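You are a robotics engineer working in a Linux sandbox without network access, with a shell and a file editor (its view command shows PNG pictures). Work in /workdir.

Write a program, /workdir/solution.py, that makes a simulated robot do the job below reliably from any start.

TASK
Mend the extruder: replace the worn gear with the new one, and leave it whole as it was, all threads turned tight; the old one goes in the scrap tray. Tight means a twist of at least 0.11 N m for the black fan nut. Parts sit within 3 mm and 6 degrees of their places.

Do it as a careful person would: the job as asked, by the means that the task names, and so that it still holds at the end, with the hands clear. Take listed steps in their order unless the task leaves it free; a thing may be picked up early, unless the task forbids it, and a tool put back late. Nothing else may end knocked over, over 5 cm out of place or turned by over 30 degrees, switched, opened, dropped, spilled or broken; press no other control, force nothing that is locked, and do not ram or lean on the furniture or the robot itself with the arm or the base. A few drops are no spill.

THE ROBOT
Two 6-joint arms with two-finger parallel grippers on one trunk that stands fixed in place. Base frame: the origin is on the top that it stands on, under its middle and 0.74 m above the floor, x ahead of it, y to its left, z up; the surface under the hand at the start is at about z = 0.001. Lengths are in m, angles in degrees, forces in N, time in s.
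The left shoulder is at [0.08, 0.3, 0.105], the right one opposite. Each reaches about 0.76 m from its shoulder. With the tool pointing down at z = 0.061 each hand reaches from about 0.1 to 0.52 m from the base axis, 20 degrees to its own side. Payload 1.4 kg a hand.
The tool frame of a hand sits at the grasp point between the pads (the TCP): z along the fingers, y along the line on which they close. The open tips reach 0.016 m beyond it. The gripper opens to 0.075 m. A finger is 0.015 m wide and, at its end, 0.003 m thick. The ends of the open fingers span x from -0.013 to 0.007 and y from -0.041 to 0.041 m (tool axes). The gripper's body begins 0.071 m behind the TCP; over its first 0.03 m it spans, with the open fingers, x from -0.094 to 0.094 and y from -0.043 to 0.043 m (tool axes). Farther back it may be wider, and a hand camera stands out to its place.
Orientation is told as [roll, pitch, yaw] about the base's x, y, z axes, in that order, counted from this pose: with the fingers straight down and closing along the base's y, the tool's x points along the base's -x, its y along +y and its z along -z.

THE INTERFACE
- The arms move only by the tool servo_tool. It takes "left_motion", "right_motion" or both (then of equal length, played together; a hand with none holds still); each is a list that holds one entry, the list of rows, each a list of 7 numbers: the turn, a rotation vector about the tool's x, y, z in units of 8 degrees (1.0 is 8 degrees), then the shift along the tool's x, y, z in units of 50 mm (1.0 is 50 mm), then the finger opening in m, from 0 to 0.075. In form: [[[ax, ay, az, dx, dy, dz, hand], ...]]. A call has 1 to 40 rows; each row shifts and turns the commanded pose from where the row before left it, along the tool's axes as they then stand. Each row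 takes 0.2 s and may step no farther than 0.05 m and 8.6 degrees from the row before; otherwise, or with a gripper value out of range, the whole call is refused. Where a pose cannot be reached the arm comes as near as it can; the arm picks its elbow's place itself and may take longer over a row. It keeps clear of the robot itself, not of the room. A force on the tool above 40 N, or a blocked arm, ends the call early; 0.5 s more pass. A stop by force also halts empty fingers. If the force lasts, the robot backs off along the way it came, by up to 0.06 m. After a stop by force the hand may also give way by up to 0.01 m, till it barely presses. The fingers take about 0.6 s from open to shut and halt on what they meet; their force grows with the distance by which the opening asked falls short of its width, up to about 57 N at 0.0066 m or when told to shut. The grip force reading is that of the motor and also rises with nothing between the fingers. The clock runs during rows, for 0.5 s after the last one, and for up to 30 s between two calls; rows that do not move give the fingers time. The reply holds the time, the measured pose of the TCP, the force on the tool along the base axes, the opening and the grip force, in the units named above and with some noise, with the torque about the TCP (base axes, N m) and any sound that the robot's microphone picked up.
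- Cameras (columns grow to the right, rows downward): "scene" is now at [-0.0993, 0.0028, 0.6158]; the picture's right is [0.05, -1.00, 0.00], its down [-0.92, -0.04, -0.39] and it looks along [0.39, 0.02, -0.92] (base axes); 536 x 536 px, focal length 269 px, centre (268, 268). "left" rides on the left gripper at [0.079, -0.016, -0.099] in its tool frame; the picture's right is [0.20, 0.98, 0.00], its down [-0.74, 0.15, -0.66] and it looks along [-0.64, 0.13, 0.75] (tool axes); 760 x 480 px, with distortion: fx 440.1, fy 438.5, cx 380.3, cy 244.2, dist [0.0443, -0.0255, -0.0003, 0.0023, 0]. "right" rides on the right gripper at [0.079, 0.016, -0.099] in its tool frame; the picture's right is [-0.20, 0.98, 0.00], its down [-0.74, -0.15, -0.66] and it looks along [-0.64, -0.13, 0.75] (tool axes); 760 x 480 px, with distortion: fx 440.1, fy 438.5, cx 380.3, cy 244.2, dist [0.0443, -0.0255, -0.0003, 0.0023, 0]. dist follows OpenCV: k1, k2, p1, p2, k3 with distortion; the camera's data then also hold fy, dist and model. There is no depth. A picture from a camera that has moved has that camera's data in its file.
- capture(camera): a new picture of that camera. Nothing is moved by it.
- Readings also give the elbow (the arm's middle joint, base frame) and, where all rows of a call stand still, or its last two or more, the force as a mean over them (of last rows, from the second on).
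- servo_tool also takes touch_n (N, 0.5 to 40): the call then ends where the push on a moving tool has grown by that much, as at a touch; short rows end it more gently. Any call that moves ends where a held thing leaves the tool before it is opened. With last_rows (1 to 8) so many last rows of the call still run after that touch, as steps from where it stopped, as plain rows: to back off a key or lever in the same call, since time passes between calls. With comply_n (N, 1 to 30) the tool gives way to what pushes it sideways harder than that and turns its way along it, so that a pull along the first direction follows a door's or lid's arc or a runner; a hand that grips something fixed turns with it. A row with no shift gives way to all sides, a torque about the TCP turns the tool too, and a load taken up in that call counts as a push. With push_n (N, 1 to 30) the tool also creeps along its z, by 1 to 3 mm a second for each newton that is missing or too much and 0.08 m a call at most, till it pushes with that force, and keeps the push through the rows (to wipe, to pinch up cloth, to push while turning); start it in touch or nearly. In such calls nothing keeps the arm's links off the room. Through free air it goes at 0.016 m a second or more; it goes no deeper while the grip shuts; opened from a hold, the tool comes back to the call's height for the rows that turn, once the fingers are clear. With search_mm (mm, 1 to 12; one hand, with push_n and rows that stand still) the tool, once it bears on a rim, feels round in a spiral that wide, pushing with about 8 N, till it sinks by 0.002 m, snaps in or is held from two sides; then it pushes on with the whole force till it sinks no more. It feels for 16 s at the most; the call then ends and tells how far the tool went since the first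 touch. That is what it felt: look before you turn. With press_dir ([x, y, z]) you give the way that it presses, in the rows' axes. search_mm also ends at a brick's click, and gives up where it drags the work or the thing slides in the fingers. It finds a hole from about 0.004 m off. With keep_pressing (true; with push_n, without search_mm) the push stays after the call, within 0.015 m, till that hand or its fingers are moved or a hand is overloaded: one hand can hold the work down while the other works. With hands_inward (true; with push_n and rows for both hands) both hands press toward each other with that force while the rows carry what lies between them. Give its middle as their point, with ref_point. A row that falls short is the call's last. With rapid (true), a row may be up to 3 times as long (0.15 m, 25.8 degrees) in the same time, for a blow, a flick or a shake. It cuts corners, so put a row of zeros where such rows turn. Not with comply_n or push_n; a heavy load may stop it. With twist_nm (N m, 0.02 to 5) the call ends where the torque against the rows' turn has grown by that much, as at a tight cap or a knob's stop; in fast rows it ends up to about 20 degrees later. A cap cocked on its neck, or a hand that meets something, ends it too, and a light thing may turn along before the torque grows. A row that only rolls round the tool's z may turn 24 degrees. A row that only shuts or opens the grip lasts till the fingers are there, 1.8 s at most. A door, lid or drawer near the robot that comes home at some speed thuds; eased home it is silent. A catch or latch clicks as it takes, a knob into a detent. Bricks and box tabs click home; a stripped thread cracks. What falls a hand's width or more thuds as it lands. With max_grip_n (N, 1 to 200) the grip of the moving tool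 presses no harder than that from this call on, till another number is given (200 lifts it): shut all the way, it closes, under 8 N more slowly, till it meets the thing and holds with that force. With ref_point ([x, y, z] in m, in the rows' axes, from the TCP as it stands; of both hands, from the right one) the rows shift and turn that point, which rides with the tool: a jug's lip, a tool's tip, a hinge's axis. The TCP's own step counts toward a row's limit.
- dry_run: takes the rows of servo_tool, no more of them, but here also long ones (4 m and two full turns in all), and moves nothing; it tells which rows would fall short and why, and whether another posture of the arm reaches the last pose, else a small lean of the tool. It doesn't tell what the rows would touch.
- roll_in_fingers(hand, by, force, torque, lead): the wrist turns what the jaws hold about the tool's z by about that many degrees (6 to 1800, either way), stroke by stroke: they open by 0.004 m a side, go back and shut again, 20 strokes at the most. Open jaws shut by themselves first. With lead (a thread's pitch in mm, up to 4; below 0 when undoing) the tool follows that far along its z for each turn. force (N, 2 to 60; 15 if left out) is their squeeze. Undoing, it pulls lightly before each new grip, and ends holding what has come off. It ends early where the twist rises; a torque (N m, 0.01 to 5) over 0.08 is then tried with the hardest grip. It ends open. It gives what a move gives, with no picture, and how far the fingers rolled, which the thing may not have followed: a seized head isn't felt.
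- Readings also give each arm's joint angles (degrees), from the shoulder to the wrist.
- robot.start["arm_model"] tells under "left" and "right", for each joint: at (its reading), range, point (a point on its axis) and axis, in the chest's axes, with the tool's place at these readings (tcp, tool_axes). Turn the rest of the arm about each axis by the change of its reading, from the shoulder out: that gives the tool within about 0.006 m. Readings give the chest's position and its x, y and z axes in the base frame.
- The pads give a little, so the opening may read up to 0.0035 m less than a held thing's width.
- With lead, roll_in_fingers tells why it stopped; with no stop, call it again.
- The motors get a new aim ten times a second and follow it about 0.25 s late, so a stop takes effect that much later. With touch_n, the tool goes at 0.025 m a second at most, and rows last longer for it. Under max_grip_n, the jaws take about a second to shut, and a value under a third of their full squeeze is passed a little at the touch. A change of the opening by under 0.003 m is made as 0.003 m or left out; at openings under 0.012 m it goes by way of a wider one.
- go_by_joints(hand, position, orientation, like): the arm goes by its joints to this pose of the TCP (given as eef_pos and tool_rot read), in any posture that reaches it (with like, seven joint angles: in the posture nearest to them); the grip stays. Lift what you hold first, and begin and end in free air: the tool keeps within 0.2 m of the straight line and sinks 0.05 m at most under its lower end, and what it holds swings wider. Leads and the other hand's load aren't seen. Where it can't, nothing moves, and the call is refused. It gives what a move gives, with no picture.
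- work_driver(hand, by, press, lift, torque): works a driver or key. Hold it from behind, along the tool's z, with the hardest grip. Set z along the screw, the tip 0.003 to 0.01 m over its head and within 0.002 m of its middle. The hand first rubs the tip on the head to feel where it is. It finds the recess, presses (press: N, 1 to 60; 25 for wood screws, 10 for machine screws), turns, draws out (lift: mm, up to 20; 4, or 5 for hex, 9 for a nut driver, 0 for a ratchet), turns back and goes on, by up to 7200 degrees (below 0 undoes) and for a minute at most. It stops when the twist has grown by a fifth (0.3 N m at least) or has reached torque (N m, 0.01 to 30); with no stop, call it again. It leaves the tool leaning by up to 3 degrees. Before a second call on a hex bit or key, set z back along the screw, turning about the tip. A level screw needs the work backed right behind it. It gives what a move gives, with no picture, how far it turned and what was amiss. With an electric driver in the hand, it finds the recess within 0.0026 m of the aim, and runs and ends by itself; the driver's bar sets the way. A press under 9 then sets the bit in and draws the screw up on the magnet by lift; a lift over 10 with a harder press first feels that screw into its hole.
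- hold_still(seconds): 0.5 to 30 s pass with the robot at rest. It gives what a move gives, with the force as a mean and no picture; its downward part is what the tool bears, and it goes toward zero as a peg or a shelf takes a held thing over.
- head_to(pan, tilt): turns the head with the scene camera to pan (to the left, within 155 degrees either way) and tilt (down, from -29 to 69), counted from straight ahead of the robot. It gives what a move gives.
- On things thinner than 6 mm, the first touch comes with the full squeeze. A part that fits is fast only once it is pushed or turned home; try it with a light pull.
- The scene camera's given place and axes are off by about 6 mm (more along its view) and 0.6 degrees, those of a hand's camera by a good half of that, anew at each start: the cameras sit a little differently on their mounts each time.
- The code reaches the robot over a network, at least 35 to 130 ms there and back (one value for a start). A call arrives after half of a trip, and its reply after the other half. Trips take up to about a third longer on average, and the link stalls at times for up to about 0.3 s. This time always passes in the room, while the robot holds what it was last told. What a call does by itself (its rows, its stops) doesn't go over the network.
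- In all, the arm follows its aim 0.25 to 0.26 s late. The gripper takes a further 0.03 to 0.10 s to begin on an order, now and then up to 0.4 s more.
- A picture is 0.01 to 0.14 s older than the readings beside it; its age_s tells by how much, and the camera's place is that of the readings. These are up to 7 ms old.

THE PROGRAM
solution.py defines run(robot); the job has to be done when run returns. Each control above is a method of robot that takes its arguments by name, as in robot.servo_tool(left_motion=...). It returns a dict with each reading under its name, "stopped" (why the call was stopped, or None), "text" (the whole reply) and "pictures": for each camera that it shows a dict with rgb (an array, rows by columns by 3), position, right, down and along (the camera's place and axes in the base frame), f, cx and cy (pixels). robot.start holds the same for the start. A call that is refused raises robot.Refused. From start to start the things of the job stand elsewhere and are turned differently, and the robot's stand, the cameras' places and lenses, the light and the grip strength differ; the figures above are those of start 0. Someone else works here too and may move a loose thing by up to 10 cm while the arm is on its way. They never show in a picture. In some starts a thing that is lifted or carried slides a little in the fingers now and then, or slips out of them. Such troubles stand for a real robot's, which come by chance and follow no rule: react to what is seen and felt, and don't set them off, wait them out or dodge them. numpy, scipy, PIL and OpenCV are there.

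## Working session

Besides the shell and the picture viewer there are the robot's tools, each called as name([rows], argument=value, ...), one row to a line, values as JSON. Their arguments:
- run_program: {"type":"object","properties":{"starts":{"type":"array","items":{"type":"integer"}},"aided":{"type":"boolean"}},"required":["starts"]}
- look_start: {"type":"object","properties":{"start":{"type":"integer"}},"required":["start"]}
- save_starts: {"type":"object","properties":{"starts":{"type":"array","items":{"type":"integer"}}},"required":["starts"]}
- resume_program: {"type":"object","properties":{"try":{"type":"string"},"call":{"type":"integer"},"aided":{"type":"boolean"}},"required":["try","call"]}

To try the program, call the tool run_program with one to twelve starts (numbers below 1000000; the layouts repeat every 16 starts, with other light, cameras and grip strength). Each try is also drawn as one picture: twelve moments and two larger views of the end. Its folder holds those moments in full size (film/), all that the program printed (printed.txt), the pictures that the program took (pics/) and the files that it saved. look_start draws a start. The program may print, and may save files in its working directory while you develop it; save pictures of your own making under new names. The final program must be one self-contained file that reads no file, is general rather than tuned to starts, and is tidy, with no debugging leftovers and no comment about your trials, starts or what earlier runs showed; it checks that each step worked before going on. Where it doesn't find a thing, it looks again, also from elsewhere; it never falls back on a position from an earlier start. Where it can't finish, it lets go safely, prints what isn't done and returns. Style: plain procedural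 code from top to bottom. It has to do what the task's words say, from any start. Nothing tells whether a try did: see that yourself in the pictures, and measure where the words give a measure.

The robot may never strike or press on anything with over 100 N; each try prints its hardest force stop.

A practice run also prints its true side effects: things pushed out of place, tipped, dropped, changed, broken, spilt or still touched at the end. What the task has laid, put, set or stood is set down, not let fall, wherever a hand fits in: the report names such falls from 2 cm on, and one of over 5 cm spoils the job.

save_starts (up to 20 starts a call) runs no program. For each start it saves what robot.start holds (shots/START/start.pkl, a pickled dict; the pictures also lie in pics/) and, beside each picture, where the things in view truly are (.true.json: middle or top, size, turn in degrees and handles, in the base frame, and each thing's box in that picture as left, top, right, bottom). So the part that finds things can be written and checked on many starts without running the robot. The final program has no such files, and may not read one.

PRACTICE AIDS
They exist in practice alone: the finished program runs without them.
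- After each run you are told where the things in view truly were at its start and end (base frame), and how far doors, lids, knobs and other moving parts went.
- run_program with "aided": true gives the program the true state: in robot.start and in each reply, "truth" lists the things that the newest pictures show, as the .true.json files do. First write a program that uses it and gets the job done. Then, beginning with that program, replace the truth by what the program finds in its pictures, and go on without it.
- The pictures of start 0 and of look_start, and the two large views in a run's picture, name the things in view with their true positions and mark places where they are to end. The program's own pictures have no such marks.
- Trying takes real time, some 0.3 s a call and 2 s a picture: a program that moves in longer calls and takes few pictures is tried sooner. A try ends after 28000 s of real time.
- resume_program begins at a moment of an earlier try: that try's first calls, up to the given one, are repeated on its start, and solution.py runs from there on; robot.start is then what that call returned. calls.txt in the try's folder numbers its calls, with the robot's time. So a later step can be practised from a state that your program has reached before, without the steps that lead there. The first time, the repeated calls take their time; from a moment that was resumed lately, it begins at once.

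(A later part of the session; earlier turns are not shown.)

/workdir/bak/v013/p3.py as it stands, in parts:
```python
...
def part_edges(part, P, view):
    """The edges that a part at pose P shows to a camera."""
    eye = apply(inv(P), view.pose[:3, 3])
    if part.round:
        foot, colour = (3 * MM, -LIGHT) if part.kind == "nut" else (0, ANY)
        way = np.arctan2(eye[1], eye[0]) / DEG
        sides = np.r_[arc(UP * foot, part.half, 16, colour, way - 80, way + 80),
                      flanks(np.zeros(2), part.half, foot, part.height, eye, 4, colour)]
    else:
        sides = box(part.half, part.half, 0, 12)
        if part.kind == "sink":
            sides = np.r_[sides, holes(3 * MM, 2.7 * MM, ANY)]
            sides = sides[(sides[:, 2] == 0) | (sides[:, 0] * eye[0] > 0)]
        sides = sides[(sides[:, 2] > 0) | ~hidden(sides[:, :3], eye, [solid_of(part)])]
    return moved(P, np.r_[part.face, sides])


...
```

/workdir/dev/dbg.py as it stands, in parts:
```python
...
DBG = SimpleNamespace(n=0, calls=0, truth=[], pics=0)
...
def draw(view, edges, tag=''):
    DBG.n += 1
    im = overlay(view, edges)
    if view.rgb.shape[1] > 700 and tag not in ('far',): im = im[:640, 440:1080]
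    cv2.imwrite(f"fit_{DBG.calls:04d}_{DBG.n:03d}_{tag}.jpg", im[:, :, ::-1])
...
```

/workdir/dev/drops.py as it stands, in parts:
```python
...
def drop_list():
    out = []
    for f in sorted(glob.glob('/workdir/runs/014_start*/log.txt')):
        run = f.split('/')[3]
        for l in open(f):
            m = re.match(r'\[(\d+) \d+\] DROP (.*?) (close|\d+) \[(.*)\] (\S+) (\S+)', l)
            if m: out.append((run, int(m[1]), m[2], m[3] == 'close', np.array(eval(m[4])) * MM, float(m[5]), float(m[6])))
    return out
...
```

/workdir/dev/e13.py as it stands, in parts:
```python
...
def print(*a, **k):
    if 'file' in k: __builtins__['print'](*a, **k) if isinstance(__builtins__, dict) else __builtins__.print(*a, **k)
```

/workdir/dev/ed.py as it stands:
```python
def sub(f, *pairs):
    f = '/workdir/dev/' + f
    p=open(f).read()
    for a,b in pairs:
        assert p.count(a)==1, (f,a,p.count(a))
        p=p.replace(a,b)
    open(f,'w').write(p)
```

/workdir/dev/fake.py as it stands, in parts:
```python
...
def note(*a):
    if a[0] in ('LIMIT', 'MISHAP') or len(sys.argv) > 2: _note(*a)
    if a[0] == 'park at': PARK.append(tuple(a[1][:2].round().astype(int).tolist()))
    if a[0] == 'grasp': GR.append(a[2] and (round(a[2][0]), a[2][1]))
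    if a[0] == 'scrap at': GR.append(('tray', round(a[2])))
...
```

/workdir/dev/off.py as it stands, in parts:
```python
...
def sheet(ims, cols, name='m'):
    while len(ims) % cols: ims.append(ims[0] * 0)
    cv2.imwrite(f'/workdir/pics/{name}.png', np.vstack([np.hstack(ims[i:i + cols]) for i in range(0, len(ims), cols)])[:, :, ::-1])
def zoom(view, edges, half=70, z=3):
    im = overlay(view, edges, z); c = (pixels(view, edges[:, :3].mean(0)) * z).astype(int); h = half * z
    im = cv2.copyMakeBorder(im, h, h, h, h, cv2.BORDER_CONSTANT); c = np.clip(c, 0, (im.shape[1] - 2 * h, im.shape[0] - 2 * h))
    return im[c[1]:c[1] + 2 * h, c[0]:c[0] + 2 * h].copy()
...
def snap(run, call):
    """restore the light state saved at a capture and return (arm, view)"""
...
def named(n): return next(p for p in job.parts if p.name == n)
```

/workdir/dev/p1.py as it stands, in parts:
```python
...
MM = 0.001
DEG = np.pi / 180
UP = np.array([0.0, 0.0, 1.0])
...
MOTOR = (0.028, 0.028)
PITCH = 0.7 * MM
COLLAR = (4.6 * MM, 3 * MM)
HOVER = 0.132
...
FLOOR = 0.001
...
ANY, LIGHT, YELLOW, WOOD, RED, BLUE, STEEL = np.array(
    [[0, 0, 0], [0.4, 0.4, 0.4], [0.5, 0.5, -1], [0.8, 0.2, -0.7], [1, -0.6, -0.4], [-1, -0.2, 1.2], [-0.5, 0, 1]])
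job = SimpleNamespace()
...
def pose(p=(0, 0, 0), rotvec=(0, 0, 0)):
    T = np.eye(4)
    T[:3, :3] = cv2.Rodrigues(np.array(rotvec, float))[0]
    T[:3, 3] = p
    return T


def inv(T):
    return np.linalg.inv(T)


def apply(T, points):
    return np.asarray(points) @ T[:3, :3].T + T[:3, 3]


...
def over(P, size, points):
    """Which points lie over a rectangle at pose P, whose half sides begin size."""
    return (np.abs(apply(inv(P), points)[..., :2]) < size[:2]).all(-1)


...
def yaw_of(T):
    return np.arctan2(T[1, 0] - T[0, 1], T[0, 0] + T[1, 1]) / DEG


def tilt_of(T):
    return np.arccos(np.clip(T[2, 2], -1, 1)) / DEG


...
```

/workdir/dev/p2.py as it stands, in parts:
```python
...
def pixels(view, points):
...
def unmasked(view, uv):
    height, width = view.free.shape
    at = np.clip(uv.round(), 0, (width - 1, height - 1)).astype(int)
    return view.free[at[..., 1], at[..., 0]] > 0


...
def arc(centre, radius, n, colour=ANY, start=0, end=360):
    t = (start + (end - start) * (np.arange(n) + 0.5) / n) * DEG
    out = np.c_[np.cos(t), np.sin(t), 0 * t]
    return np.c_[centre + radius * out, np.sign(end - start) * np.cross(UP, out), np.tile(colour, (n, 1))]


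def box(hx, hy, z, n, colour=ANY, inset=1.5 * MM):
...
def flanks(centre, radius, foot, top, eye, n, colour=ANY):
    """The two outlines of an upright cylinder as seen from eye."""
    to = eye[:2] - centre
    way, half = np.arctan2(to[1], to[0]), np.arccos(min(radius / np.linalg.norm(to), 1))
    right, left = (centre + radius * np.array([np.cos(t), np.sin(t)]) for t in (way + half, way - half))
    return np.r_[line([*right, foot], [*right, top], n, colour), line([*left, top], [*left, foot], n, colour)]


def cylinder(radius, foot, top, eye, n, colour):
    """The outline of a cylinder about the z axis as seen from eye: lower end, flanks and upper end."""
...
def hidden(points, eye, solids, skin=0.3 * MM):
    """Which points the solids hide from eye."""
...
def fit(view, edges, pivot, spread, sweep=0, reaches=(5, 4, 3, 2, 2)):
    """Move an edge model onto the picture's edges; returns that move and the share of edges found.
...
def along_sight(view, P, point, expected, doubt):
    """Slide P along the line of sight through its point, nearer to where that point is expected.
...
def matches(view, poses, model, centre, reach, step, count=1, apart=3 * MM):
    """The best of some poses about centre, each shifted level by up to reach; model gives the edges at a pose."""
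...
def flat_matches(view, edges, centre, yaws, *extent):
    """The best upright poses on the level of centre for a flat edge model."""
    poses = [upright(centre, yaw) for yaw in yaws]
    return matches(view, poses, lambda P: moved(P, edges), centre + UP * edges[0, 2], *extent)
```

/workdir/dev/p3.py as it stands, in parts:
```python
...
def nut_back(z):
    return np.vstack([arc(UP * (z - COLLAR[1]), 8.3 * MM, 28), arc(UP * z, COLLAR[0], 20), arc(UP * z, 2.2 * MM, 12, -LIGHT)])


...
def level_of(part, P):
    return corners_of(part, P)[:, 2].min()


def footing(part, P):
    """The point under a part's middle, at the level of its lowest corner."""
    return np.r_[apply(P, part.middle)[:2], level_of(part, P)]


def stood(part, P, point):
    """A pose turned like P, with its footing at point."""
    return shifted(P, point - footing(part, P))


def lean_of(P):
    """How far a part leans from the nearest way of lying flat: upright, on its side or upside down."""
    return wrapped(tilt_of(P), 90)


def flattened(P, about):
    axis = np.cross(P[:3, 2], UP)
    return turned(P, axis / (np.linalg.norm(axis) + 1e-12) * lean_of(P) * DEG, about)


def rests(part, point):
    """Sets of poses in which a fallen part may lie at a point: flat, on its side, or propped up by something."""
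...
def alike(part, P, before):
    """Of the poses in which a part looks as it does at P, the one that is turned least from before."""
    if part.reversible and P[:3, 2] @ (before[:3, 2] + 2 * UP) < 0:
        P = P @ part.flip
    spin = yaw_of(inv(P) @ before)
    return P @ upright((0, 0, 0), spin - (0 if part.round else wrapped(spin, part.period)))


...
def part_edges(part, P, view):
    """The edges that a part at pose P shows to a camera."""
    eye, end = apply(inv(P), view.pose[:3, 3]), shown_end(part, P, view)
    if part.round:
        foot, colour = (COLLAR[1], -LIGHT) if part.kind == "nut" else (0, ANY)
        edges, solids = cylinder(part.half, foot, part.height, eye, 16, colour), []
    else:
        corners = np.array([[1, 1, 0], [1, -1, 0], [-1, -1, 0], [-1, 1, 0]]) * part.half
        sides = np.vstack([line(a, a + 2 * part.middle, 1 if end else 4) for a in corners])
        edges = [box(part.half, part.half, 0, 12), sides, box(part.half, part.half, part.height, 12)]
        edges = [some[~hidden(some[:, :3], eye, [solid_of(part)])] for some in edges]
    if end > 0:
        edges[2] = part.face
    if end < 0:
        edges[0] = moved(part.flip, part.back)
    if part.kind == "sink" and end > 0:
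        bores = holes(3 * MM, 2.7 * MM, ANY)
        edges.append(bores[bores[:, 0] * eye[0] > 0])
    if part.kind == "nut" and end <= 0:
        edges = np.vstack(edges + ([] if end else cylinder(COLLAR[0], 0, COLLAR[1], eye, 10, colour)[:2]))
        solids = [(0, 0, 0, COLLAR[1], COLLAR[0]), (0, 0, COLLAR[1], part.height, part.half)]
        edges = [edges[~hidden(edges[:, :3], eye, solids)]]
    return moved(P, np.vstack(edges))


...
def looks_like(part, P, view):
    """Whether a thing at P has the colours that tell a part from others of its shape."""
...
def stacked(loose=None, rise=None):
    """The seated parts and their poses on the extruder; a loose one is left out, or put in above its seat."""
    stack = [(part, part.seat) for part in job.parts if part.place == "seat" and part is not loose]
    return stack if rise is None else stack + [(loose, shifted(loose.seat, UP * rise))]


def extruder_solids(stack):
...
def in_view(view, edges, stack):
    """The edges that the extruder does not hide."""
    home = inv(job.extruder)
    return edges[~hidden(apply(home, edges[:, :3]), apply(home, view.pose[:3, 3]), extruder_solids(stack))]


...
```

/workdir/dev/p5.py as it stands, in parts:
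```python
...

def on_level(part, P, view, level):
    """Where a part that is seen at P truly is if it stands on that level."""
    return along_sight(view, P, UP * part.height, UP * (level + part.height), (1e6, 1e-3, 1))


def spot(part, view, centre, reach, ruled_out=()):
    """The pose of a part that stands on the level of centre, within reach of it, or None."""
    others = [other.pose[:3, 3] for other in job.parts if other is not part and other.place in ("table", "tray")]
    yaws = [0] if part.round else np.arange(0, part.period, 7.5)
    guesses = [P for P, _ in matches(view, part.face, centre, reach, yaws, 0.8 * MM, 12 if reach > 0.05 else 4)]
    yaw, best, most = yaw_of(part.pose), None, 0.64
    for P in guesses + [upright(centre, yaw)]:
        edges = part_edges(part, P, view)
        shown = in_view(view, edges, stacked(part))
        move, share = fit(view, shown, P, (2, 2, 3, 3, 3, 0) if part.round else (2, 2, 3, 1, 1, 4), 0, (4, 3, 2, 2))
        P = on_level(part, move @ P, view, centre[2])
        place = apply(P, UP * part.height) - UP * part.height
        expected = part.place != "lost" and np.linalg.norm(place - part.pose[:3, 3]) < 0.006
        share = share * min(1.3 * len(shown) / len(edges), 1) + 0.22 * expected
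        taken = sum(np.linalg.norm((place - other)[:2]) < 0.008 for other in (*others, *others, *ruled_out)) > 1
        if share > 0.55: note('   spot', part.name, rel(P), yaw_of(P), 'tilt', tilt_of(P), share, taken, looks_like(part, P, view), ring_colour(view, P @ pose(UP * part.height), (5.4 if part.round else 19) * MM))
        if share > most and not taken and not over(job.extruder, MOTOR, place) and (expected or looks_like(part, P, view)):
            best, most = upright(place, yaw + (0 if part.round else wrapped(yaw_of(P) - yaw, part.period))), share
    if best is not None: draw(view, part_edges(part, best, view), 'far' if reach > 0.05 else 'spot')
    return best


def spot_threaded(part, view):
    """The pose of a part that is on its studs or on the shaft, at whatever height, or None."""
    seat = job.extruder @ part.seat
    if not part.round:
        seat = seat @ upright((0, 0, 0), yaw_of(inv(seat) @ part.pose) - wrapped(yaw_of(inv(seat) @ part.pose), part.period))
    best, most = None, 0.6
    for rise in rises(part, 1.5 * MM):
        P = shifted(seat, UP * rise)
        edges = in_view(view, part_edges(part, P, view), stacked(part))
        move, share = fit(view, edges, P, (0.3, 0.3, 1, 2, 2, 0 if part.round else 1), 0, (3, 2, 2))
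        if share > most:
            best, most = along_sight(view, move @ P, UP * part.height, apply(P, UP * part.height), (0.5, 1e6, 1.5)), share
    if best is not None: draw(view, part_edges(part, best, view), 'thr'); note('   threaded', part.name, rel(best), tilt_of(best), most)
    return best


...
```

View /workdir/pics/m.png

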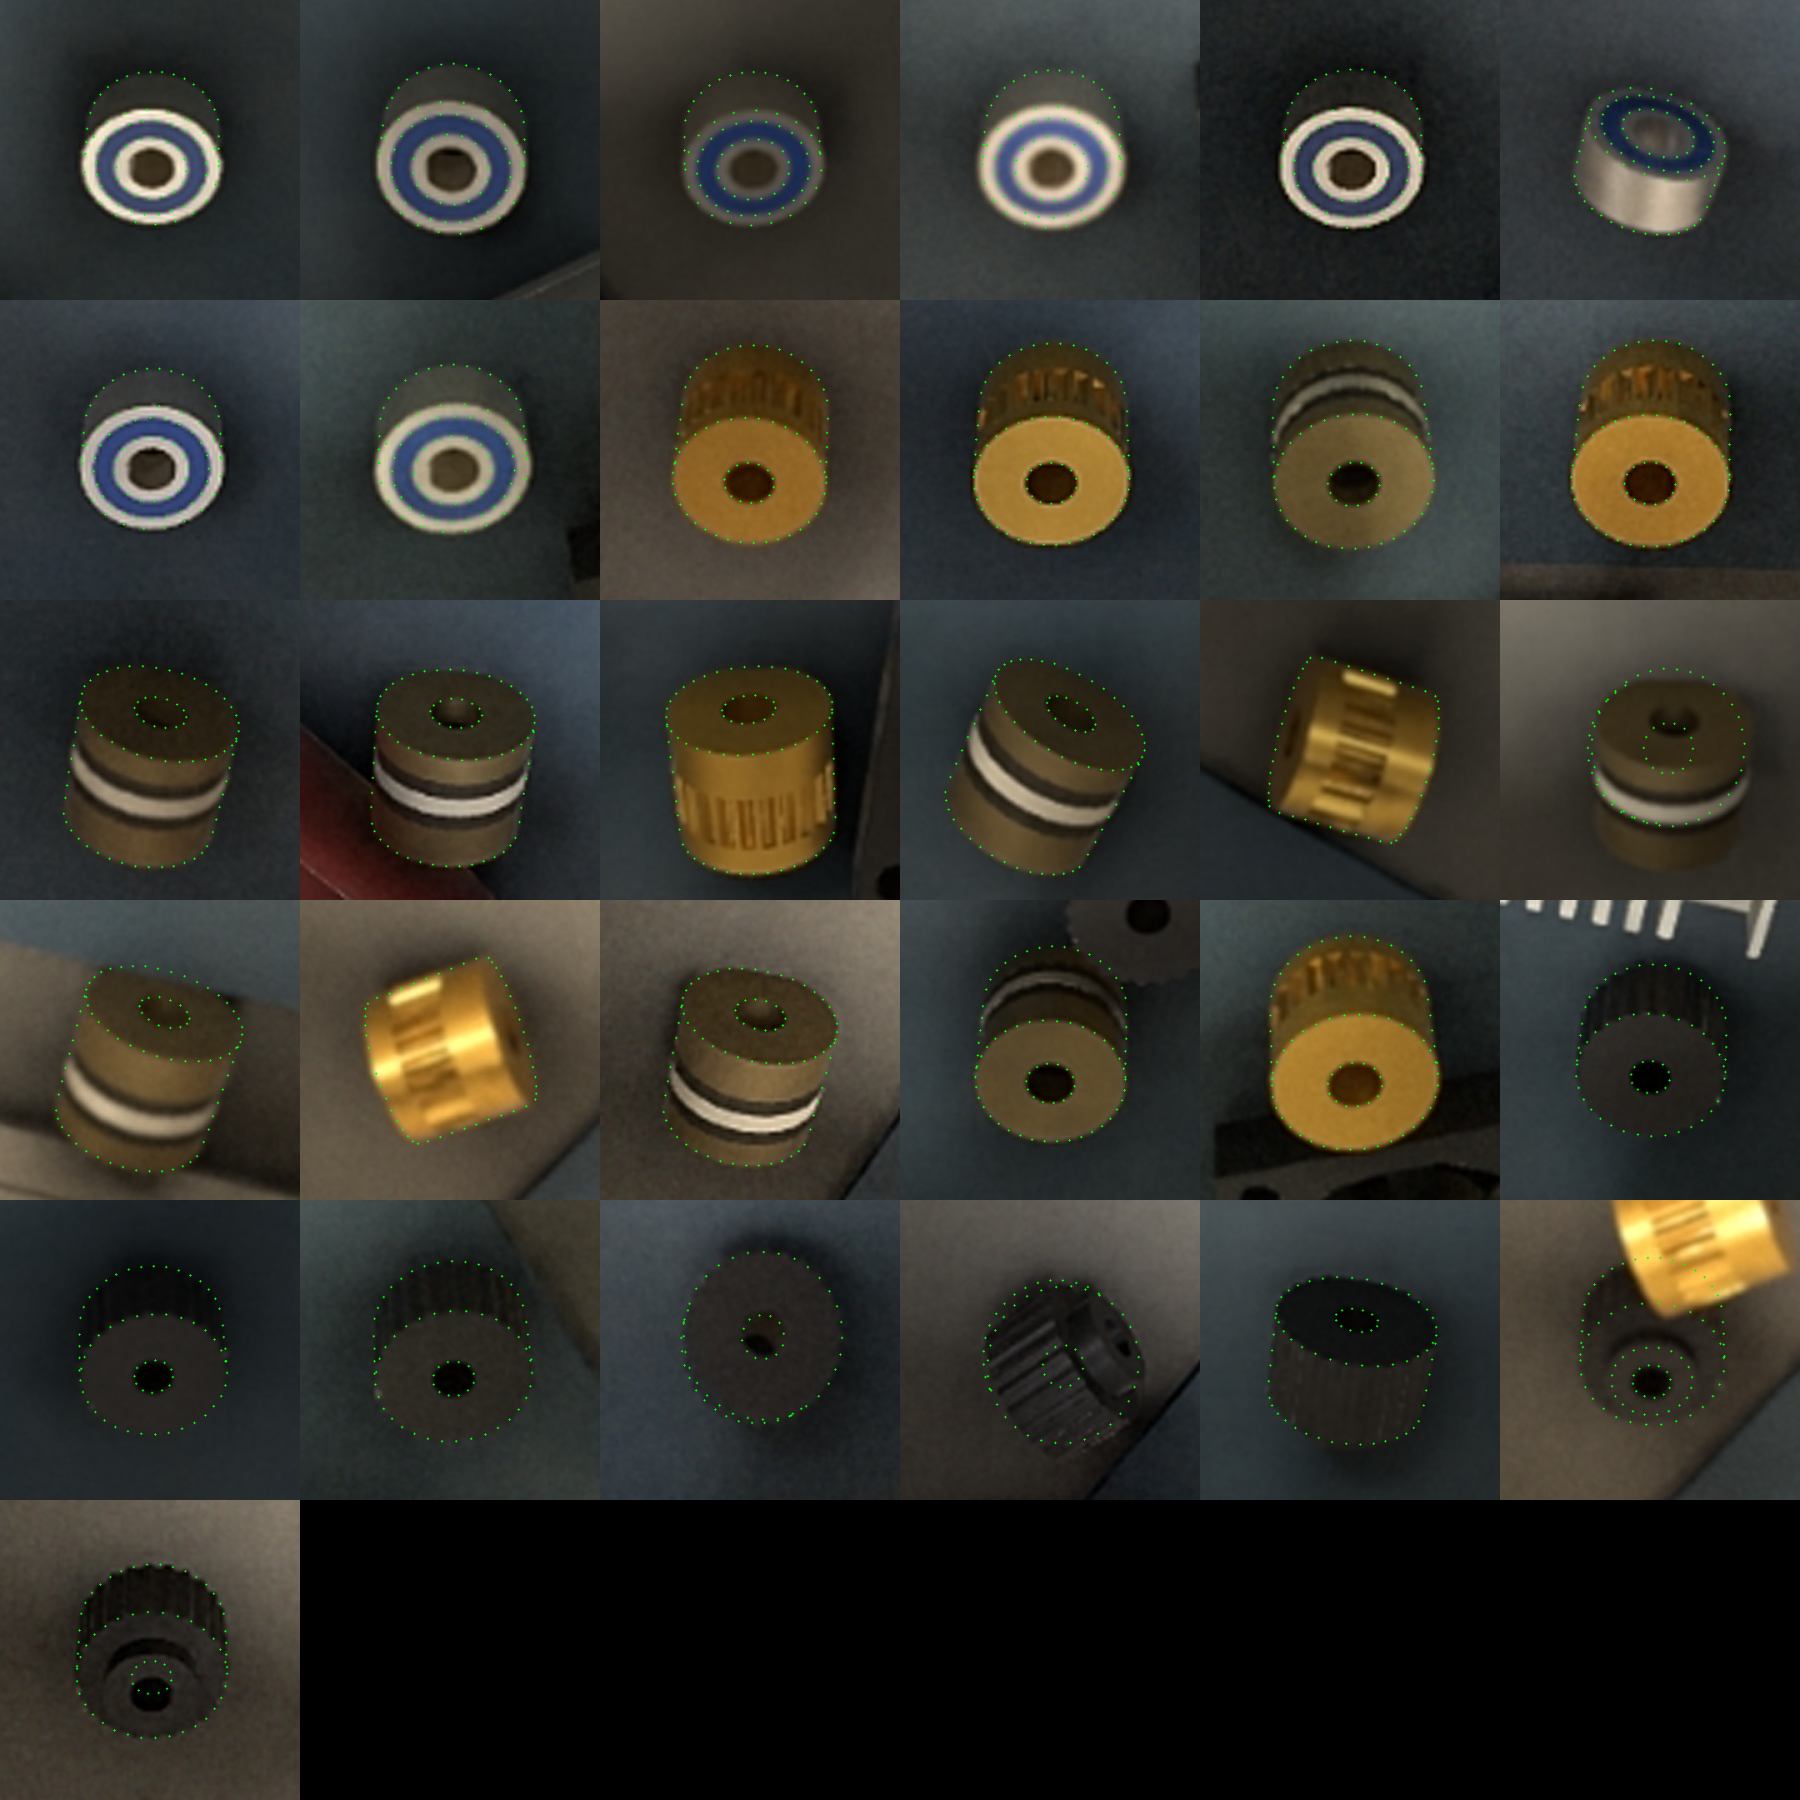

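```bash
cd /workdir/dev; cat > _e.py <<'E'
from ed import sub
sub('p1.py', ('COLLAR = (4.6 * MM, 3 * MM)', 'COLLAR = (5.2 * MM, 3 * MM)'))
sub('p3.py', ('arc(UP * (z - COLLAR[1]), 8.3 * MM, 28), arc(UP * z, COLLAR[0], 20), arc(UP * z, 2.2 * MM, 12, -LIGHT)', 'arc(UP * (z - COLLAR[1]), 8.3 * MM, 32), arc(UP * z, 2.2 * MM, 12, -LIGHT)'),
('''        edges = np.vstack(edges + ([] if end else cylinder(COLLAR[0], 0, COLLAR[1], eye, 10, colour)[:2]))
''', '''        way = np.arctan2(eye[1], eye[0]) / DEG
        rims = [arc(UP * z, COLLAR[0], 10, ANY, way - 70, way + 70) for z in (0, COLLAR[1])]
        edges = np.vstack(edges + rims + [flanks(np.zeros(2), COLLAR[0], 0, COLLAR[1], eye, 1 if end else 3)])
'''))
E
python3 _e.py
cat > _t.py <<'E'
from drops import *
import off
for run, call, name, close, c, yaw, tilt in drop_list():
    if close and 'nut' in name and tilt > 80 and call != 498:
        arm, view = snap(run, call); part = named(name)
        point = (c + job.extruder[:3, 3]) * (1, 1, 0) + UP * FLOOR
        for r, h in ((4.6, 3), (5, 3), (5.3, 3), (5.6, 3), (5.3, 2.5), (5.3, 3.5), (5, 3.5)):
            off.COLLAR = (r * MM, h * MM); part.back = nut_back(part.height); out = []
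            for poses in rests(part, point):
                P = matches(view, poses, lambda P: part_edges(part, P, view), apply(poses[0], part.middle), 2 * part.half + .008, .6 * MM)[0]
                move, share = fit(view, part_edges(part, P, view), pose(apply(P, part.middle)), (2, 2, 3, 3, 3, 5), 0, (4, 3, 2, 2))
                out.append(share)
            print(run, call, tilt, r, h, np.array(out))
E
python3 _t.py; python3 t13.py cover,sink,fan,guard
```

```text
014_start23 623 90.0 4.6 3 [0.4  0.47 0.51 0.38]
014_start23 623 90.0 5 3 [0.4  0.47 0.51 0.44]
014_start23 623 90.0 5.3 3 [0.4  0.47 0.51 0.37]
014_start23 623 90.0 5.6 3 [0.4  0.47 0.51 0.34]
014_start23 623 90.0 5.3 2.5 [0.4  0.42 0.42 0.5 ]
014_start23 623 90.0 5.3 3.5 [0.41 0.49 0.41 0.37]
014_start23 623 90.0 5 3.5 [0.41 0.49 0.47 0.37]
014_start39 564 180.0 4.6 3 [0.39 0.42 0.29 0.63]
014_start39 564 180.0 5 3 [0.39 0.42 0.38 0.77]
014_start39 564 180.0 5.3 3 [0.39 0.42 0.29 0.73]
014_start39 564 180.0 5.6 3 [0.39 0.42 0.29 0.67]
014_start39 564 180.0 5.3 2.5 [0.41 0.35 0.33 0.68]
014_start39 564 180.0 5.3 3.5 [0.39 0.33 0.31 0.73]
014_start39 564 180.0 5 3.5 [0.39 0.33 0.33 0.79]
014_start46 602 180.0 4.6 3 [0.75 0.6  0.31 0.72]
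014_start46 602 180.0 5 3 [0.75 0.6  0.31 0.94]
014_start46 602 180.0 5.3 3 [0.75 0.6  0.31 0.92]
014_start46 602 180.0 5.6 3 [0.75 0.6  0.31 0.83]
014_start46 602 180.0 5.3 2.5 [0.72 0.58 0.37 0.88]
014_start46 602 180.0 5.3 3.5 [0.74 0.58 0.36 0.93]
014_start46 602 180.0 5 3.5 [0.74 0.58 0.36 0.93]
25 663 cover 0 -> 1 OK  0:0.96 12:0.91 24:0.49 90:0.36 0.4s
46 680 cover 0 -> 1 OK  0:0.97 12:0.96 24:0.40 90:0.38 0.3s
39 590 cover 90 -> 90 OK  0:0.38 12:0.41 24:0.22 90:0.67 0.3s
36 595 cover 153 -> 4 BAD 0:0.82 12:0.72 24:0.26 90:0.26 0.3s
24 593 cover 155 -> 24 OK  0:0.22 12:0.42 24:0.78 90:0.18 0.3s
23 488 cover 165 -> 14 OK  0:0.49 12:0.81 24:0.58 90:0.32 0.3s
21 650 cover 173 -> 7 OK  0:0.83 12:0.87 24:0.29 90:0.26 0.3s
46 523 fan 14 -> 14 OK  0:0.38 12:0.92 24:0.55 90:0.31 156:0.53x 168:0.93x 180:0.40x 0.5s
21 515 fan 22 -> 21 OK  0:0.35 12:0.88 24:0.87 90:0.28 156:0.84x 168:0.89x 180:0.43x 0.6s
23 568 fan 153 -> 154 OK  0:0.44x 12:0.45x 24:0.65x 90:0.19 156:0.77 168:0.55 180:0.44 0.6s
25 635 fan 155 -> 154 OK  0:0.24x 12:0.32x 24:0.43x 90:0.07 156:0.53 168:0.35 180:0.29 0.6s
24 648 fan 180 -> 179 OK  0:0.70x 12:0.64x 24:0.23x 90:0.23 156:0.33 168:0.81 180:0.89 0.5s
36 538 fan 180 -> 171 OK  0:0.40x 12:0.36x 24:0.36x 90:0.16x 156:0.43 168:0.45 180:0.45 0.5s
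39 616 fan 180 -> 180 OK  0:0.65x 12:0.35x 24:0.27x 90:0.33 156:0.44 168:0.75 180:0.84 0.5s
25 690 fan guard 0 -> 0 OK  0:1.00 12:0.94 24:0.74 90:0.01x 0.4s
36 649 fan guard 0 -> 1 OK  0:0.98 12:0.98 24:0.69 90:0.36 0.4s
39 643 fan guard 0 -> 0 OK  0:0.94 12:0.88 24:0.54 90:0.29x 0.3s
24 621 fan guard 23 -> 24 OK  0:0.22 12:0.22 24:0.95 90:0.17x 0.4s
19 581 fan guard 180 -> 0 OK  0:0.99 12:0.99 24:0.54 90:0.09 0.4s
21 596 fan guard 180 -> 0 OK  0:0.99 12:0.99 24:0.29 90:0.20 0.3s
46 628 fan guard 180 -> 1 OK  0:0.94 12:0.98 24:0.24 90:0.30x 0.4s
21 677 heat sink 0 -> 0 OK  0:0.93 12:0.91 24:0.57 90:0.35 156:0.46 168:0.56 180:0.62 1.0s
46 549 heat sink 154 -> 151 OK  0:0.26 12:0.42 24:0.55 90:0.43 156:0.77 168:0.48 180:0.51 1.2s
23 648 heat sink 161 -> 166 OK  0:0.39 12:0.43 24:0.46 90:0.36 156:0.61 168:0.62 180:0.43 1.1s
25 607 heat sink 168 -> 169 OK  0:0.16 12:0.28 24:0.38 90:0.13 156:0.47 168:0.74 180:0.40 1.2s
19 552 heat sink 177 -> 178 OK  0:0.45 12:0.49 24:0.29 90:0.39 156:0.47 168:0.51 180:0.79 1.2s
36 564 heat sink 177 -> 171 OK  0:0.31 12:0.30 24:0.20 90:0.41 156:0.43 168:0.44 180:0.39 1.2s
39 667 heat sink 180 -> 179 OK  0:0.47 12:0.36 24:0.32 90:0.35 156:0.52 168:0.43 180:0.74 1.1s
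```

```bash
cd /workdir/dev; cat > _e.py <<'E'
from ed import sub
sub('p1.py', ('COLLAR = (5.2 * MM, 3 * MM)', 'COLLAR = (5.1 * MM, 3 * MM)'))
s = open('p5.py').read()
s = s[:s.index('def on_level(')] + '''def on_level(part, P, view, level):
    """Where a part that is seen at P truly is if it lies on that level."""
    middle = apply(P, part.middle)
    return along_sight(view, P, part.middle, middle + UP * (level - level_of(part, P)), (1e6, 0.3, 4))


def fallen_guesses(part, view, centre, reach):
    """Poses of every kind for a part, at those places where something of its size stands out."""
    blob, yaws = (arc(part.middle, 9.5 * MM, 24), [0]) if part.round else (box(0.02, 0.02, part.height, 10), range(0, 90, 10))
    places = flat_matches(view, blob, centre, yaws, reach, part.half / 12 + 0.7 * MM, 5, 1.2 * part.half) if reach > 0.05 else []
    for point in [P[:3, 3] for P in places] or [centre]:
        for poses in rests(part, point):
            yield from matches(view, poses, lambda P: part_edges(part, P, view), apply(poses[0], part.middle),
                               part.half + 0.025, part.half / 40 + 0.45 * MM, 2 if part.round else 1)


def fit_part(part, P, view):
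    """A part's pose fitted to a picture, and the share of its edges that are found."""
    edges = part_edges(part, P, view)
    shown, tilt = in_view(view, edges, stacked(part)), 5 if abs(lean_of(P)) > 1 else 3 if part.round else 1
    move, share = fit(view, shown, pose(apply(P, part.middle)), (3, 3, 4, tilt, tilt, 4), 0, (6, 4, 3, 2, 2))
    P = move @ P
    if abs(lean_of(P)) < (10 if part.round else 5):
        P = flattened(P, apply(move, edges[:, :3].mean(0)))
    return P, share * min(1.3 * len(shown) / len(edges), 1) - 0.04 * (abs(lean_of(P)) > 1)


def spot(part, view, centre, reach, ruled_out=()):
    """The pose of a part that lies on the level of centre, within reach of it, or None."""
    others = [footing(other, other.pose) for other in job.parts if other is not part and other.place in ("table", "tray")]
    yaws = [0] if part.round else np.arange(0, part.period, 7.5)
    guesses = flat_matches(view, part.face, centre, yaws, reach, 0.8 * MM, 12 if reach > 0.05 else 4)
    guesses += [stood(part, part.pose, centre), *fallen_guesses(part, view, centre, reach)]
    best, most = None, 0.6
    for P in guesses:
        P, share = fit_part(part, P, view)
        P = alike(part, on_level(part, P, view, centre[2]), part.pose)
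        place = footing(part, P)
        expected = part.place != "lost" and np.linalg.norm(place - centre) < 0.006 and P[:3, 2] @ part.pose[:3, 2] > 0.95
        share += expected * (0.2 if part.sure else 0.08)
        taken = sum(np.linalg.norm((place - other)[:2]) < 0.008 for other in (*others, *others, *ruled_out)) > 1
        if share > 0.55: note('   spot', part.name, (place - job.extruder[:3, 3]) / MM, yaw_of(P), 'tilt', tilt_of(P), share, taken, looks_like(part, P, view))
        if share > most and not taken and not over(job.extruder, MOTOR, place) and (expected or looks_like(part, P, view)):
            best, most = P, share
    DBG.share = most
    if best is not None: draw(view, part_edges(part, best, view), 'far' if reach > 0.05 else 'spot')
    return best


''' + s[s.index('def spot_threaded('):]
open('p5.py', 'w').write(s)
E
python3 _e.py
cat > t14.py <<'E'
# spot on the drop pictures: far (search) views and close views
from drops import *
import time, off
off.note = off.draw = lambda *a: None
kinds = sys.argv[1].split(','); want_close = sys.argv[2] == 'close'; ims = []; tally = {}; rng = np.random.default_rng(0); last = None
for run, call, name, close, c, yaw, tilt in sorted(drop_list(), key=lambda d: (d[2].split()[-1], d[0], d[1])):
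    if close == want_close and name.split()[-1] in kinds:
        arm, view = snap(run, call); part = named(name); t0 = time.time(); part.place = 'lost'
        true = c + job.extruder[:3, 3]
        if not unmasked(view, pixels(view, true)) or hidden(c[None], apply(inv(job.extruder), view.pose[:3, 3]), extruder_solids(stacked()))[0]: continue
        point = true * (1, 1, 0) + UP * FLOOR
        if not close: point = apply(view.tool, (-0.07, 0, 0.15)) * (1, 1, 0) + UP * FLOOR
        P = spot(part, view, point, 0.04 if close else 0.13)
        want = min(tilt, 180 - tilt) if part.reversible else tilt
        d = P is not None and np.linalg.norm((apply(P, part.middle) - true)[:2]) / MM
        res = 'none' if P is None else 'PLACE' if d > 16 else 'TILT' if abs(tilt_of(P) - want) > 12 else 'ok'
        tally[res] = tally.get(res, 0) + 1
        if last != (run, name): print(); print(run[9:], name, int(tilt), end=': '); last = run, name
        print(f'{call} {res} {DBG.share:.2f}' + (f' d{d:.0f} t{tilt_of(P):.0f}' if P is not None else '') + ' %.0fs |' % (time.time() - t0), end=' ')
        if res != 'ok':
            im = cv2.resize(zoom(view, part_edges(part, P if P is not None else pose(true - part.middle), view) if P is not None else np.r_[true, [0] * 6][None], 80, 2), (240, 240), interpolation=cv2.INTER_AREA)
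            cv2.putText(im, f'{run[9:]} {call} {name} {tilt:.0f} {res}', (2, 12), 0, .4, (0, 255, 0)); ims.append(im)
print('\n', tally)
if ims: sheet(ims, 6, sys.argv[3] if len(sys.argv) > 3 else 'm')
E
python3 t14.py gear,bearing,nut far a > /tmp/a.txt & python3 t14.py cover,sink,fan,guard far b > /tmp/b.txt; wait; cat /tmp/a.txt /tmp/b.txt
```

```text
19 bearing 90: 629 ok 0.74 d4 t90 1s | 631 ok 0.69 d6 t90 1s | 633 ok 0.66 d4 t90 1s | 
21 bearing 0: 562 ok 0.90 d3 t0 1s | 564 ok 0.85 d3 t0 1s | 566 ok 0.89 d3 t0 1s | 
23 bearing 180: 668 ok 0.95 d5 t0 1s | 670 ok 0.84 d4 t0 1s | 672 ok 0.91 d4 t0 1s | 
24 bearing 0: 560 ok 0.94 d5 t0 1s | 562 ok 0.95 d5 t0 1s | 564 ok 0.91 d5 t0 1s | 
25 bearing 0: 520 ok 0.86 d6 t0 1s | 522 ok 0.85 d6 t0 1s | 524 ok 0.89 d6 t0 1s | 
36 bearing 180: 699 ok 0.86 d3 t0 1s | 701 PLACE 0.82 d17 t0 1s | 703 PLACE 0.86 d27 t90 1s | 
39 bearing 0: 484 none 0.60 1s | 486 ok 0.80 d7 t0 1s | 488 ok 0.88 d6 t0 1s | 
46 bearing 0: 647 ok 0.82 d1 t0 1s | 649 ok 0.98 d2 t0 1s | 651 ok 0.94 d1 t0 1s | 
19 new gear 0: 602 ok 0.92 d5 t0 1s | 604 ok 0.93 d5 t0 1s | 606 ok 0.97 d4 t0 1s | 
19 worn gear 90: 702 ok 0.93 d1 t90 1s | 704 ok 0.75 d1 t90 1s | 
21 worn gear 180: 617 ok 0.86 d5 t0 1s | 619 ok 0.95 d5 t0 1s | 621 ok 0.96 d5 t0 1s | 
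23 worn gear 90: 536 ok 0.87 d8 t90 1s | 538 ok 0.85 d8 t90 1s | 540 ok 0.92 d6 t90 1s | 
23 new gear 0: 590 ok 0.93 d6 t0 1s | 592 ok 0.96 d6 t0 1s | 594 ok 0.97 d5 t0 1s | 
24 new gear 90: 534 ok 0.93 d5 t90 1s | 536 ok 0.98 d5 t90 1s | 538 ok 0.80 d6 t90 1s | 
24 worn gear 90: 670 ok 0.96 d6 t90 1s | 672 ok 0.92 d6 t90 1s | 675 PLACE 0.95 d104 t90 1s | 
25 new gear 90: 495 ok 0.86 d2 t90 1s | 497 ok 0.88 d4 t90 1s | 499 ok 0.95 d4 t90 1s | 
25 worn gear 90: 574 ok 0.88 d13 t90 1s | 576 ok 0.76 d15 t90 1s | 578 PLACE 0.81 d24 t90 1s | 
36 worn gear 0: 616 ok 0.94 d6 t0 1s | 618 ok 0.91 d1 t0 1s | 620 ok 0.95 d2 t0 1s | 
36 new gear 180: 671 ok 0.93 d7 t0 1s | 673 ok 0.95 d9 t0 1s | 675 ok 0.95 d9 t0 1s | 
39 worn gear 90: 510 ok 0.80 d9 t90 1s | 512 ok 0.68 d7 t90 1s | 514 ok 0.76 d11 t90 1s | 
39 new gear 90: 537 ok 0.91 d6 t90 1s | 539 ok 0.91 d6 t90 1s | 
46 new gear 0: 493 ok 0.88 d3 t0 1s | 495 ok 0.95 d1 t0 1s | 497 ok 0.95 d3 t0 1s | 
46 worn gear 90: 570 ok 0.93 d4 t90 1s | 572 ok 0.82 d5 t90 1s | 574 ok 0.95 d3 t90 1s | 
19 far nut 45: 657 TILT 0.77 d10 t30 1s | 659 ok 0.72 d7 t42 1s | 661 ok 0.75 d10 t43 1s | 
21 far nut 0: 535 ok 0.85 d8 t0 1s | 537 ok 0.94 d5 t0 1s | 539 ok 0.84 d8 t0 1s | 
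23 far nut 90: 617 ok 0.81 d7 t90 1s | 619 none 0.60 1s | 621 ok 0.83 d6 t90 1s | 
24 far nut 90: 492 ok 0.90 d6 t90 1s | 494 none 0.60 1s | 496 ok 0.72 d7 t90 1s | 
25 far nut 0: 546 ok 0.89 d4 t0 1s | 548 ok 0.96 d2 t0 1s | 550 ok 0.82 d4 t0 1s | 
36 far nut 0: 504 ok 0.80 d0 t0 1s | 506 ok 0.99 d2 t0 1s | 508 ok 0.88 d2 t0 1s | 
39 far nut 180: 560 ok 0.76 d9 t180 1s | 562 ok 0.83 d7 t180 1s | 
46 far nut 180: 596 ok 0.94 d2 t180 1s | 598 ok 0.87 d1 t180 1s | 600 ok 0.87 d1 t180 1s | 
 {'ok': 82, 'PLACE': 4, 'none': 3, 'TILT': 1}

21 cover 173: 644 ok 0.88 d5 t7 2s | 646 ok 0.83 d2 t6 2s | 648 ok 0.93 d5 t8 2s | 
23 cover 165: 482 ok 0.96 d3 t15 1s | 484 ok 0.96 d3 t15 1s | 486 ok 0.95 d2 t15 1s | 
24 cover 155: 587 ok 0.80 d7 t24 1s | 589 ok 0.82 d7 t25 1s | 591 ok 0.92 d9 t25 1s | 
25 cover 0: 657 ok 0.98 d9 t0 1s | 659 ok 0.87 d9 t0 1s | 661 ok 0.85 d4 t0 1s | 
36 cover 153: 589 none 0.60 1s | 591 ok 0.81 d3 t26 1s | 593 ok 0.76 d1 t29 1s | 
39 cover 90: 584 ok 0.71 d6 t90 1s | 586 ok 0.86 d6 t90 1s | 588 none 0.60 1s | 
46 cover 0: 674 ok 0.99 d3 t0 1s | 676 ok 0.98 d2 t0 1s | 678 ok 0.93 d2 t0 1s | 
21 fan 22: 509 ok 0.89 d6 t21 2s | 511 ok 0.80 d8 t21 2s | 513 ok 0.90 d6 t21 2s | 
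23 fan 153: 562 ok 0.81 d4 t153 2s | 564 ok 0.85 d4 t154 2s | 566 ok 0.89 d4 t153 2s | 
24 fan 180: 642 ok 0.93 d4 t180 2s | 644 ok 0.88 d5 t180 2s | 646 ok 0.87 d4 t180 2s | 
25 fan 155: 629 ok 0.77 d5 t155 2s | 631 none 0.60 2s | 633 ok 0.80 d6 t155 2s | 
36 fan 180: 532 ok 0.90 d10 t180 2s | 534 ok 0.86 d3 t180 2s | 536 ok 0.93 d9 t180 2s | 
39 fan 180: 610 ok 0.75 d10 t180 2s | 612 ok 0.83 d13 t180 2s | 614 ok 0.79 d9 t180 2s | 
46 fan 14: 517 ok 0.89 d3 t13 2s | 519 ok 0.90 d2 t13 2s | 521 ok 0.92 d2 t14 2s | 
19 fan guard 180: 575 ok 0.78 d5 t0 2s | 577 ok 0.64 d1 t0 2s | 579 ok 0.83 d6 t0 2s | 
21 fan guard 180: 590 ok 0.98 d4 t0 2s | 592 ok 1.00 d2 t0 2s | 594 ok 0.80 d4 t0 2s | 
23 fan guard 180: 509 ok 0.96 d7 t0 2s | 511 ok 0.82 d9 t0 2s | 513 ok 0.98 d6 t0 2s | 
24 fan guard 23: 615 ok 0.65 d5 t23 2s | 617 ok 0.82 d1 t23 2s | 619 ok 0.82 d7 t24 2s | 
25 fan guard 0: 684 ok 0.96 d6 t0 2s | 686 ok 0.90 d4 t0 2s | 688 ok 0.83 d3 t0 2s | 
36 fan guard 0: 643 ok 1.00 d6 t0 2s | 645 ok 0.97 d8 t0 2s | 647 ok 0.84 d7 t0 2s | 
39 fan guard 0: 637 ok 0.75 d8 t0 2s | 639 none 0.60 2s | 641 ok 0.68 d6 t0 2s | 
46 fan guard 180: 622 ok 0.98 d2 t0 2s | 624 ok 0.99 d2 t0 2s | 626 ok 0.94 d1 t0 2s | 
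19 heat sink 177: 546 ok 0.84 d7 t180 4s | 548 ok 0.86 d7 t180 5s | 550 ok 0.83 d4 t180 4s | 
21 heat sink 0: 671 ok 0.91 d4 t0 4s | 673 ok 0.89 d4 t0 4s | 675 ok 0.91 d4 t0 4s | 
23 heat sink 161: 642 ok 0.85 d4 t162 5s | 644 ok 0.93 d4 t162 5s | 646 none 0.60 5s | 
25 heat sink 168: 601 ok 0.74 d7 t170 5s | 603 ok 0.77 d5 t169 5s | 605 ok 0.70 d6 t169 5s | 
36 heat sink 177: 558 ok 0.77 d12 t180 4s | 560 ok 0.86 d10 t180 5s | 562 ok 0.77 d9 t180 5s | 
39 heat sink 180: 661 ok 0.76 d10 t180 5s | 663 ok 0.75 d9 t180 5s | 665 ok 0.80 d10 t180 4s | 
46 heat sink 154: 543 ok 0.93 d3 t151 4s | 545 ok 0.94 d3 t153 4s | 547 ok 0.92 d2 t154 4s | 
 {'ok': 82, 'none': 5}
```

```bash
cd /workdir/dev; python3 t14.py gear,bearing,nut close c > /tmp/a.txt & python3 t14.py cover,sink,fan,guard close d > /tmp/b.txt; wait; cat /tmp/a.txt /tmp/b.txt | tr -d '\n' | sed 's/ [0-9]s |/;/g' | fold -w 250; echo; python3 - <<'E'
import cv2, numpy as np, os
ims=[cv2.imread(f'/workdir/pics/{k}.png') for k in 'abcd' if os.path.exists(f'/workdir/pics/{k}.png')]
cv2.imwrite('/workdir/pics/m.png', np.vstack(ims))
E
```

```text
19 bearing 90: 635 ok 0.84 d7 t90; 21 bearing 0: 568 ok 0.93 d4 t0; 23 bearing 180: 674 ok 0.95 d3 t0; 24 bearing 0: 566 ok 0.96 d4 t0; 25 bearing 0: 526 ok 0.95 d9 t0; 36 bearing 180: 705 ok 0.94 d9 t0; 39 bearing 0: 490 ok 0.87 d7 t0; 46 bearing 0:
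 653 ok 0.96 d3 t0; 19 new gear 0: 608 ok 0.99 d7 t0; 19 worn gear 90: 706 ok 0.91 d4 t90; 21 worn gear 180: 623 ok 0.88 d5 t0; 23 worn gear 90: 542 ok 0.93 d6 t90; 23 new gear 0: 596 ok 0.93 d5 t0; 24 new gear 90: 540 ok 0.96 d6 t90; 24 worn gear 90
: 677 ok 0.96 d8 t90; 25 new gear 90: 501 ok 0.83 d4 t90; 25 worn gear 90: 580 ok 0.85 d15 t90; 36 worn gear 0: 622 ok 0.92 d3 t0; 36 new gear 180: 677 ok 0.99 d12 t0; 39 worn gear 90: 516 ok 0.78 d9 t90; 39 new gear 90: 541 ok 0.74 d7 t90; 46 new ge
ar 0: 499 ok 0.97 d4 t0; 46 worn gear 90: 576 ok 0.87 d4 t90; 19 far nut 45: 663 ok 0.62 d7 t38; 21 far nut 0: 541 ok 0.78 d7 t0; 23 far nut 90: 623 none 0.60; 24 far nut 90: 498 ok 0.77 d6 t90; 25 far nut 0: 552 ok 0.87 d6 t0; 36 far nut 0: 510 ok 0
.94 d6 t0; 39 far nut 180: 564 ok 0.73 d8 t180; 46 far nut 180: 602 ok 0.94 d2 t180;  {'ok': 30, 'none': 1}21 cover 173: 650 ok 0.80 d2 t0; 23 cover 165: 488 ok 0.77 d3 t14; 24 cover 155: 593 ok 0.75 d7 t24; 25 cover 0: 663 ok 0.97 d5 t0; 36 cover 15
3: 595 TILT 0.84 d2 t0; 39 cover 90: 590 ok 0.68 d5 t90; 46 cover 0: 680 ok 0.97 d3 t0; 21 fan 22: 515 ok 0.86 d7 t21; 23 fan 153: 568 ok 0.72 d5 t154; 24 fan 180: 648 ok 0.89 d6 t180; 25 fan 155: 635 ok 0.75 d10 t156; 36 fan 180: 538 none 0.60; 39 f
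an 180: 616 ok 0.85 d8 t180; 46 fan 14: 523 ok 0.88 d3 t14; 19 fan guard 180: 581 ok 0.99 d3 t0; 21 fan guard 180: 596 ok 0.99 d3 t0; 24 fan guard 23: 621 ok 0.91 d5 t24; 25 fan guard 0: 690 ok 1.00 d3 t0; 36 fan guard 0: 649 ok 0.98 d9 t0; 39 fan gu
ard 0: 643 ok 0.95 d8 t0; 46 fan guard 180: 628 ok 0.99 d3 t0; 19 heat sink 177: 552 ok 0.80 d8 t180; 21 heat sink 0: 677 ok 0.93 d4 t0; 23 heat sink 161: 648 none 0.60; 25 heat sink 168: 607 ok 0.71 d9 t169; 36 heat sink 177: 564 none 0.60; 39 heat 
sink 180: 667 ok 0.74 d8 t180; 46 heat sink 154: 549 ok 0.73 d4 t150;  {'ok': 24, 'TILT': 1, 'none': 3}
```

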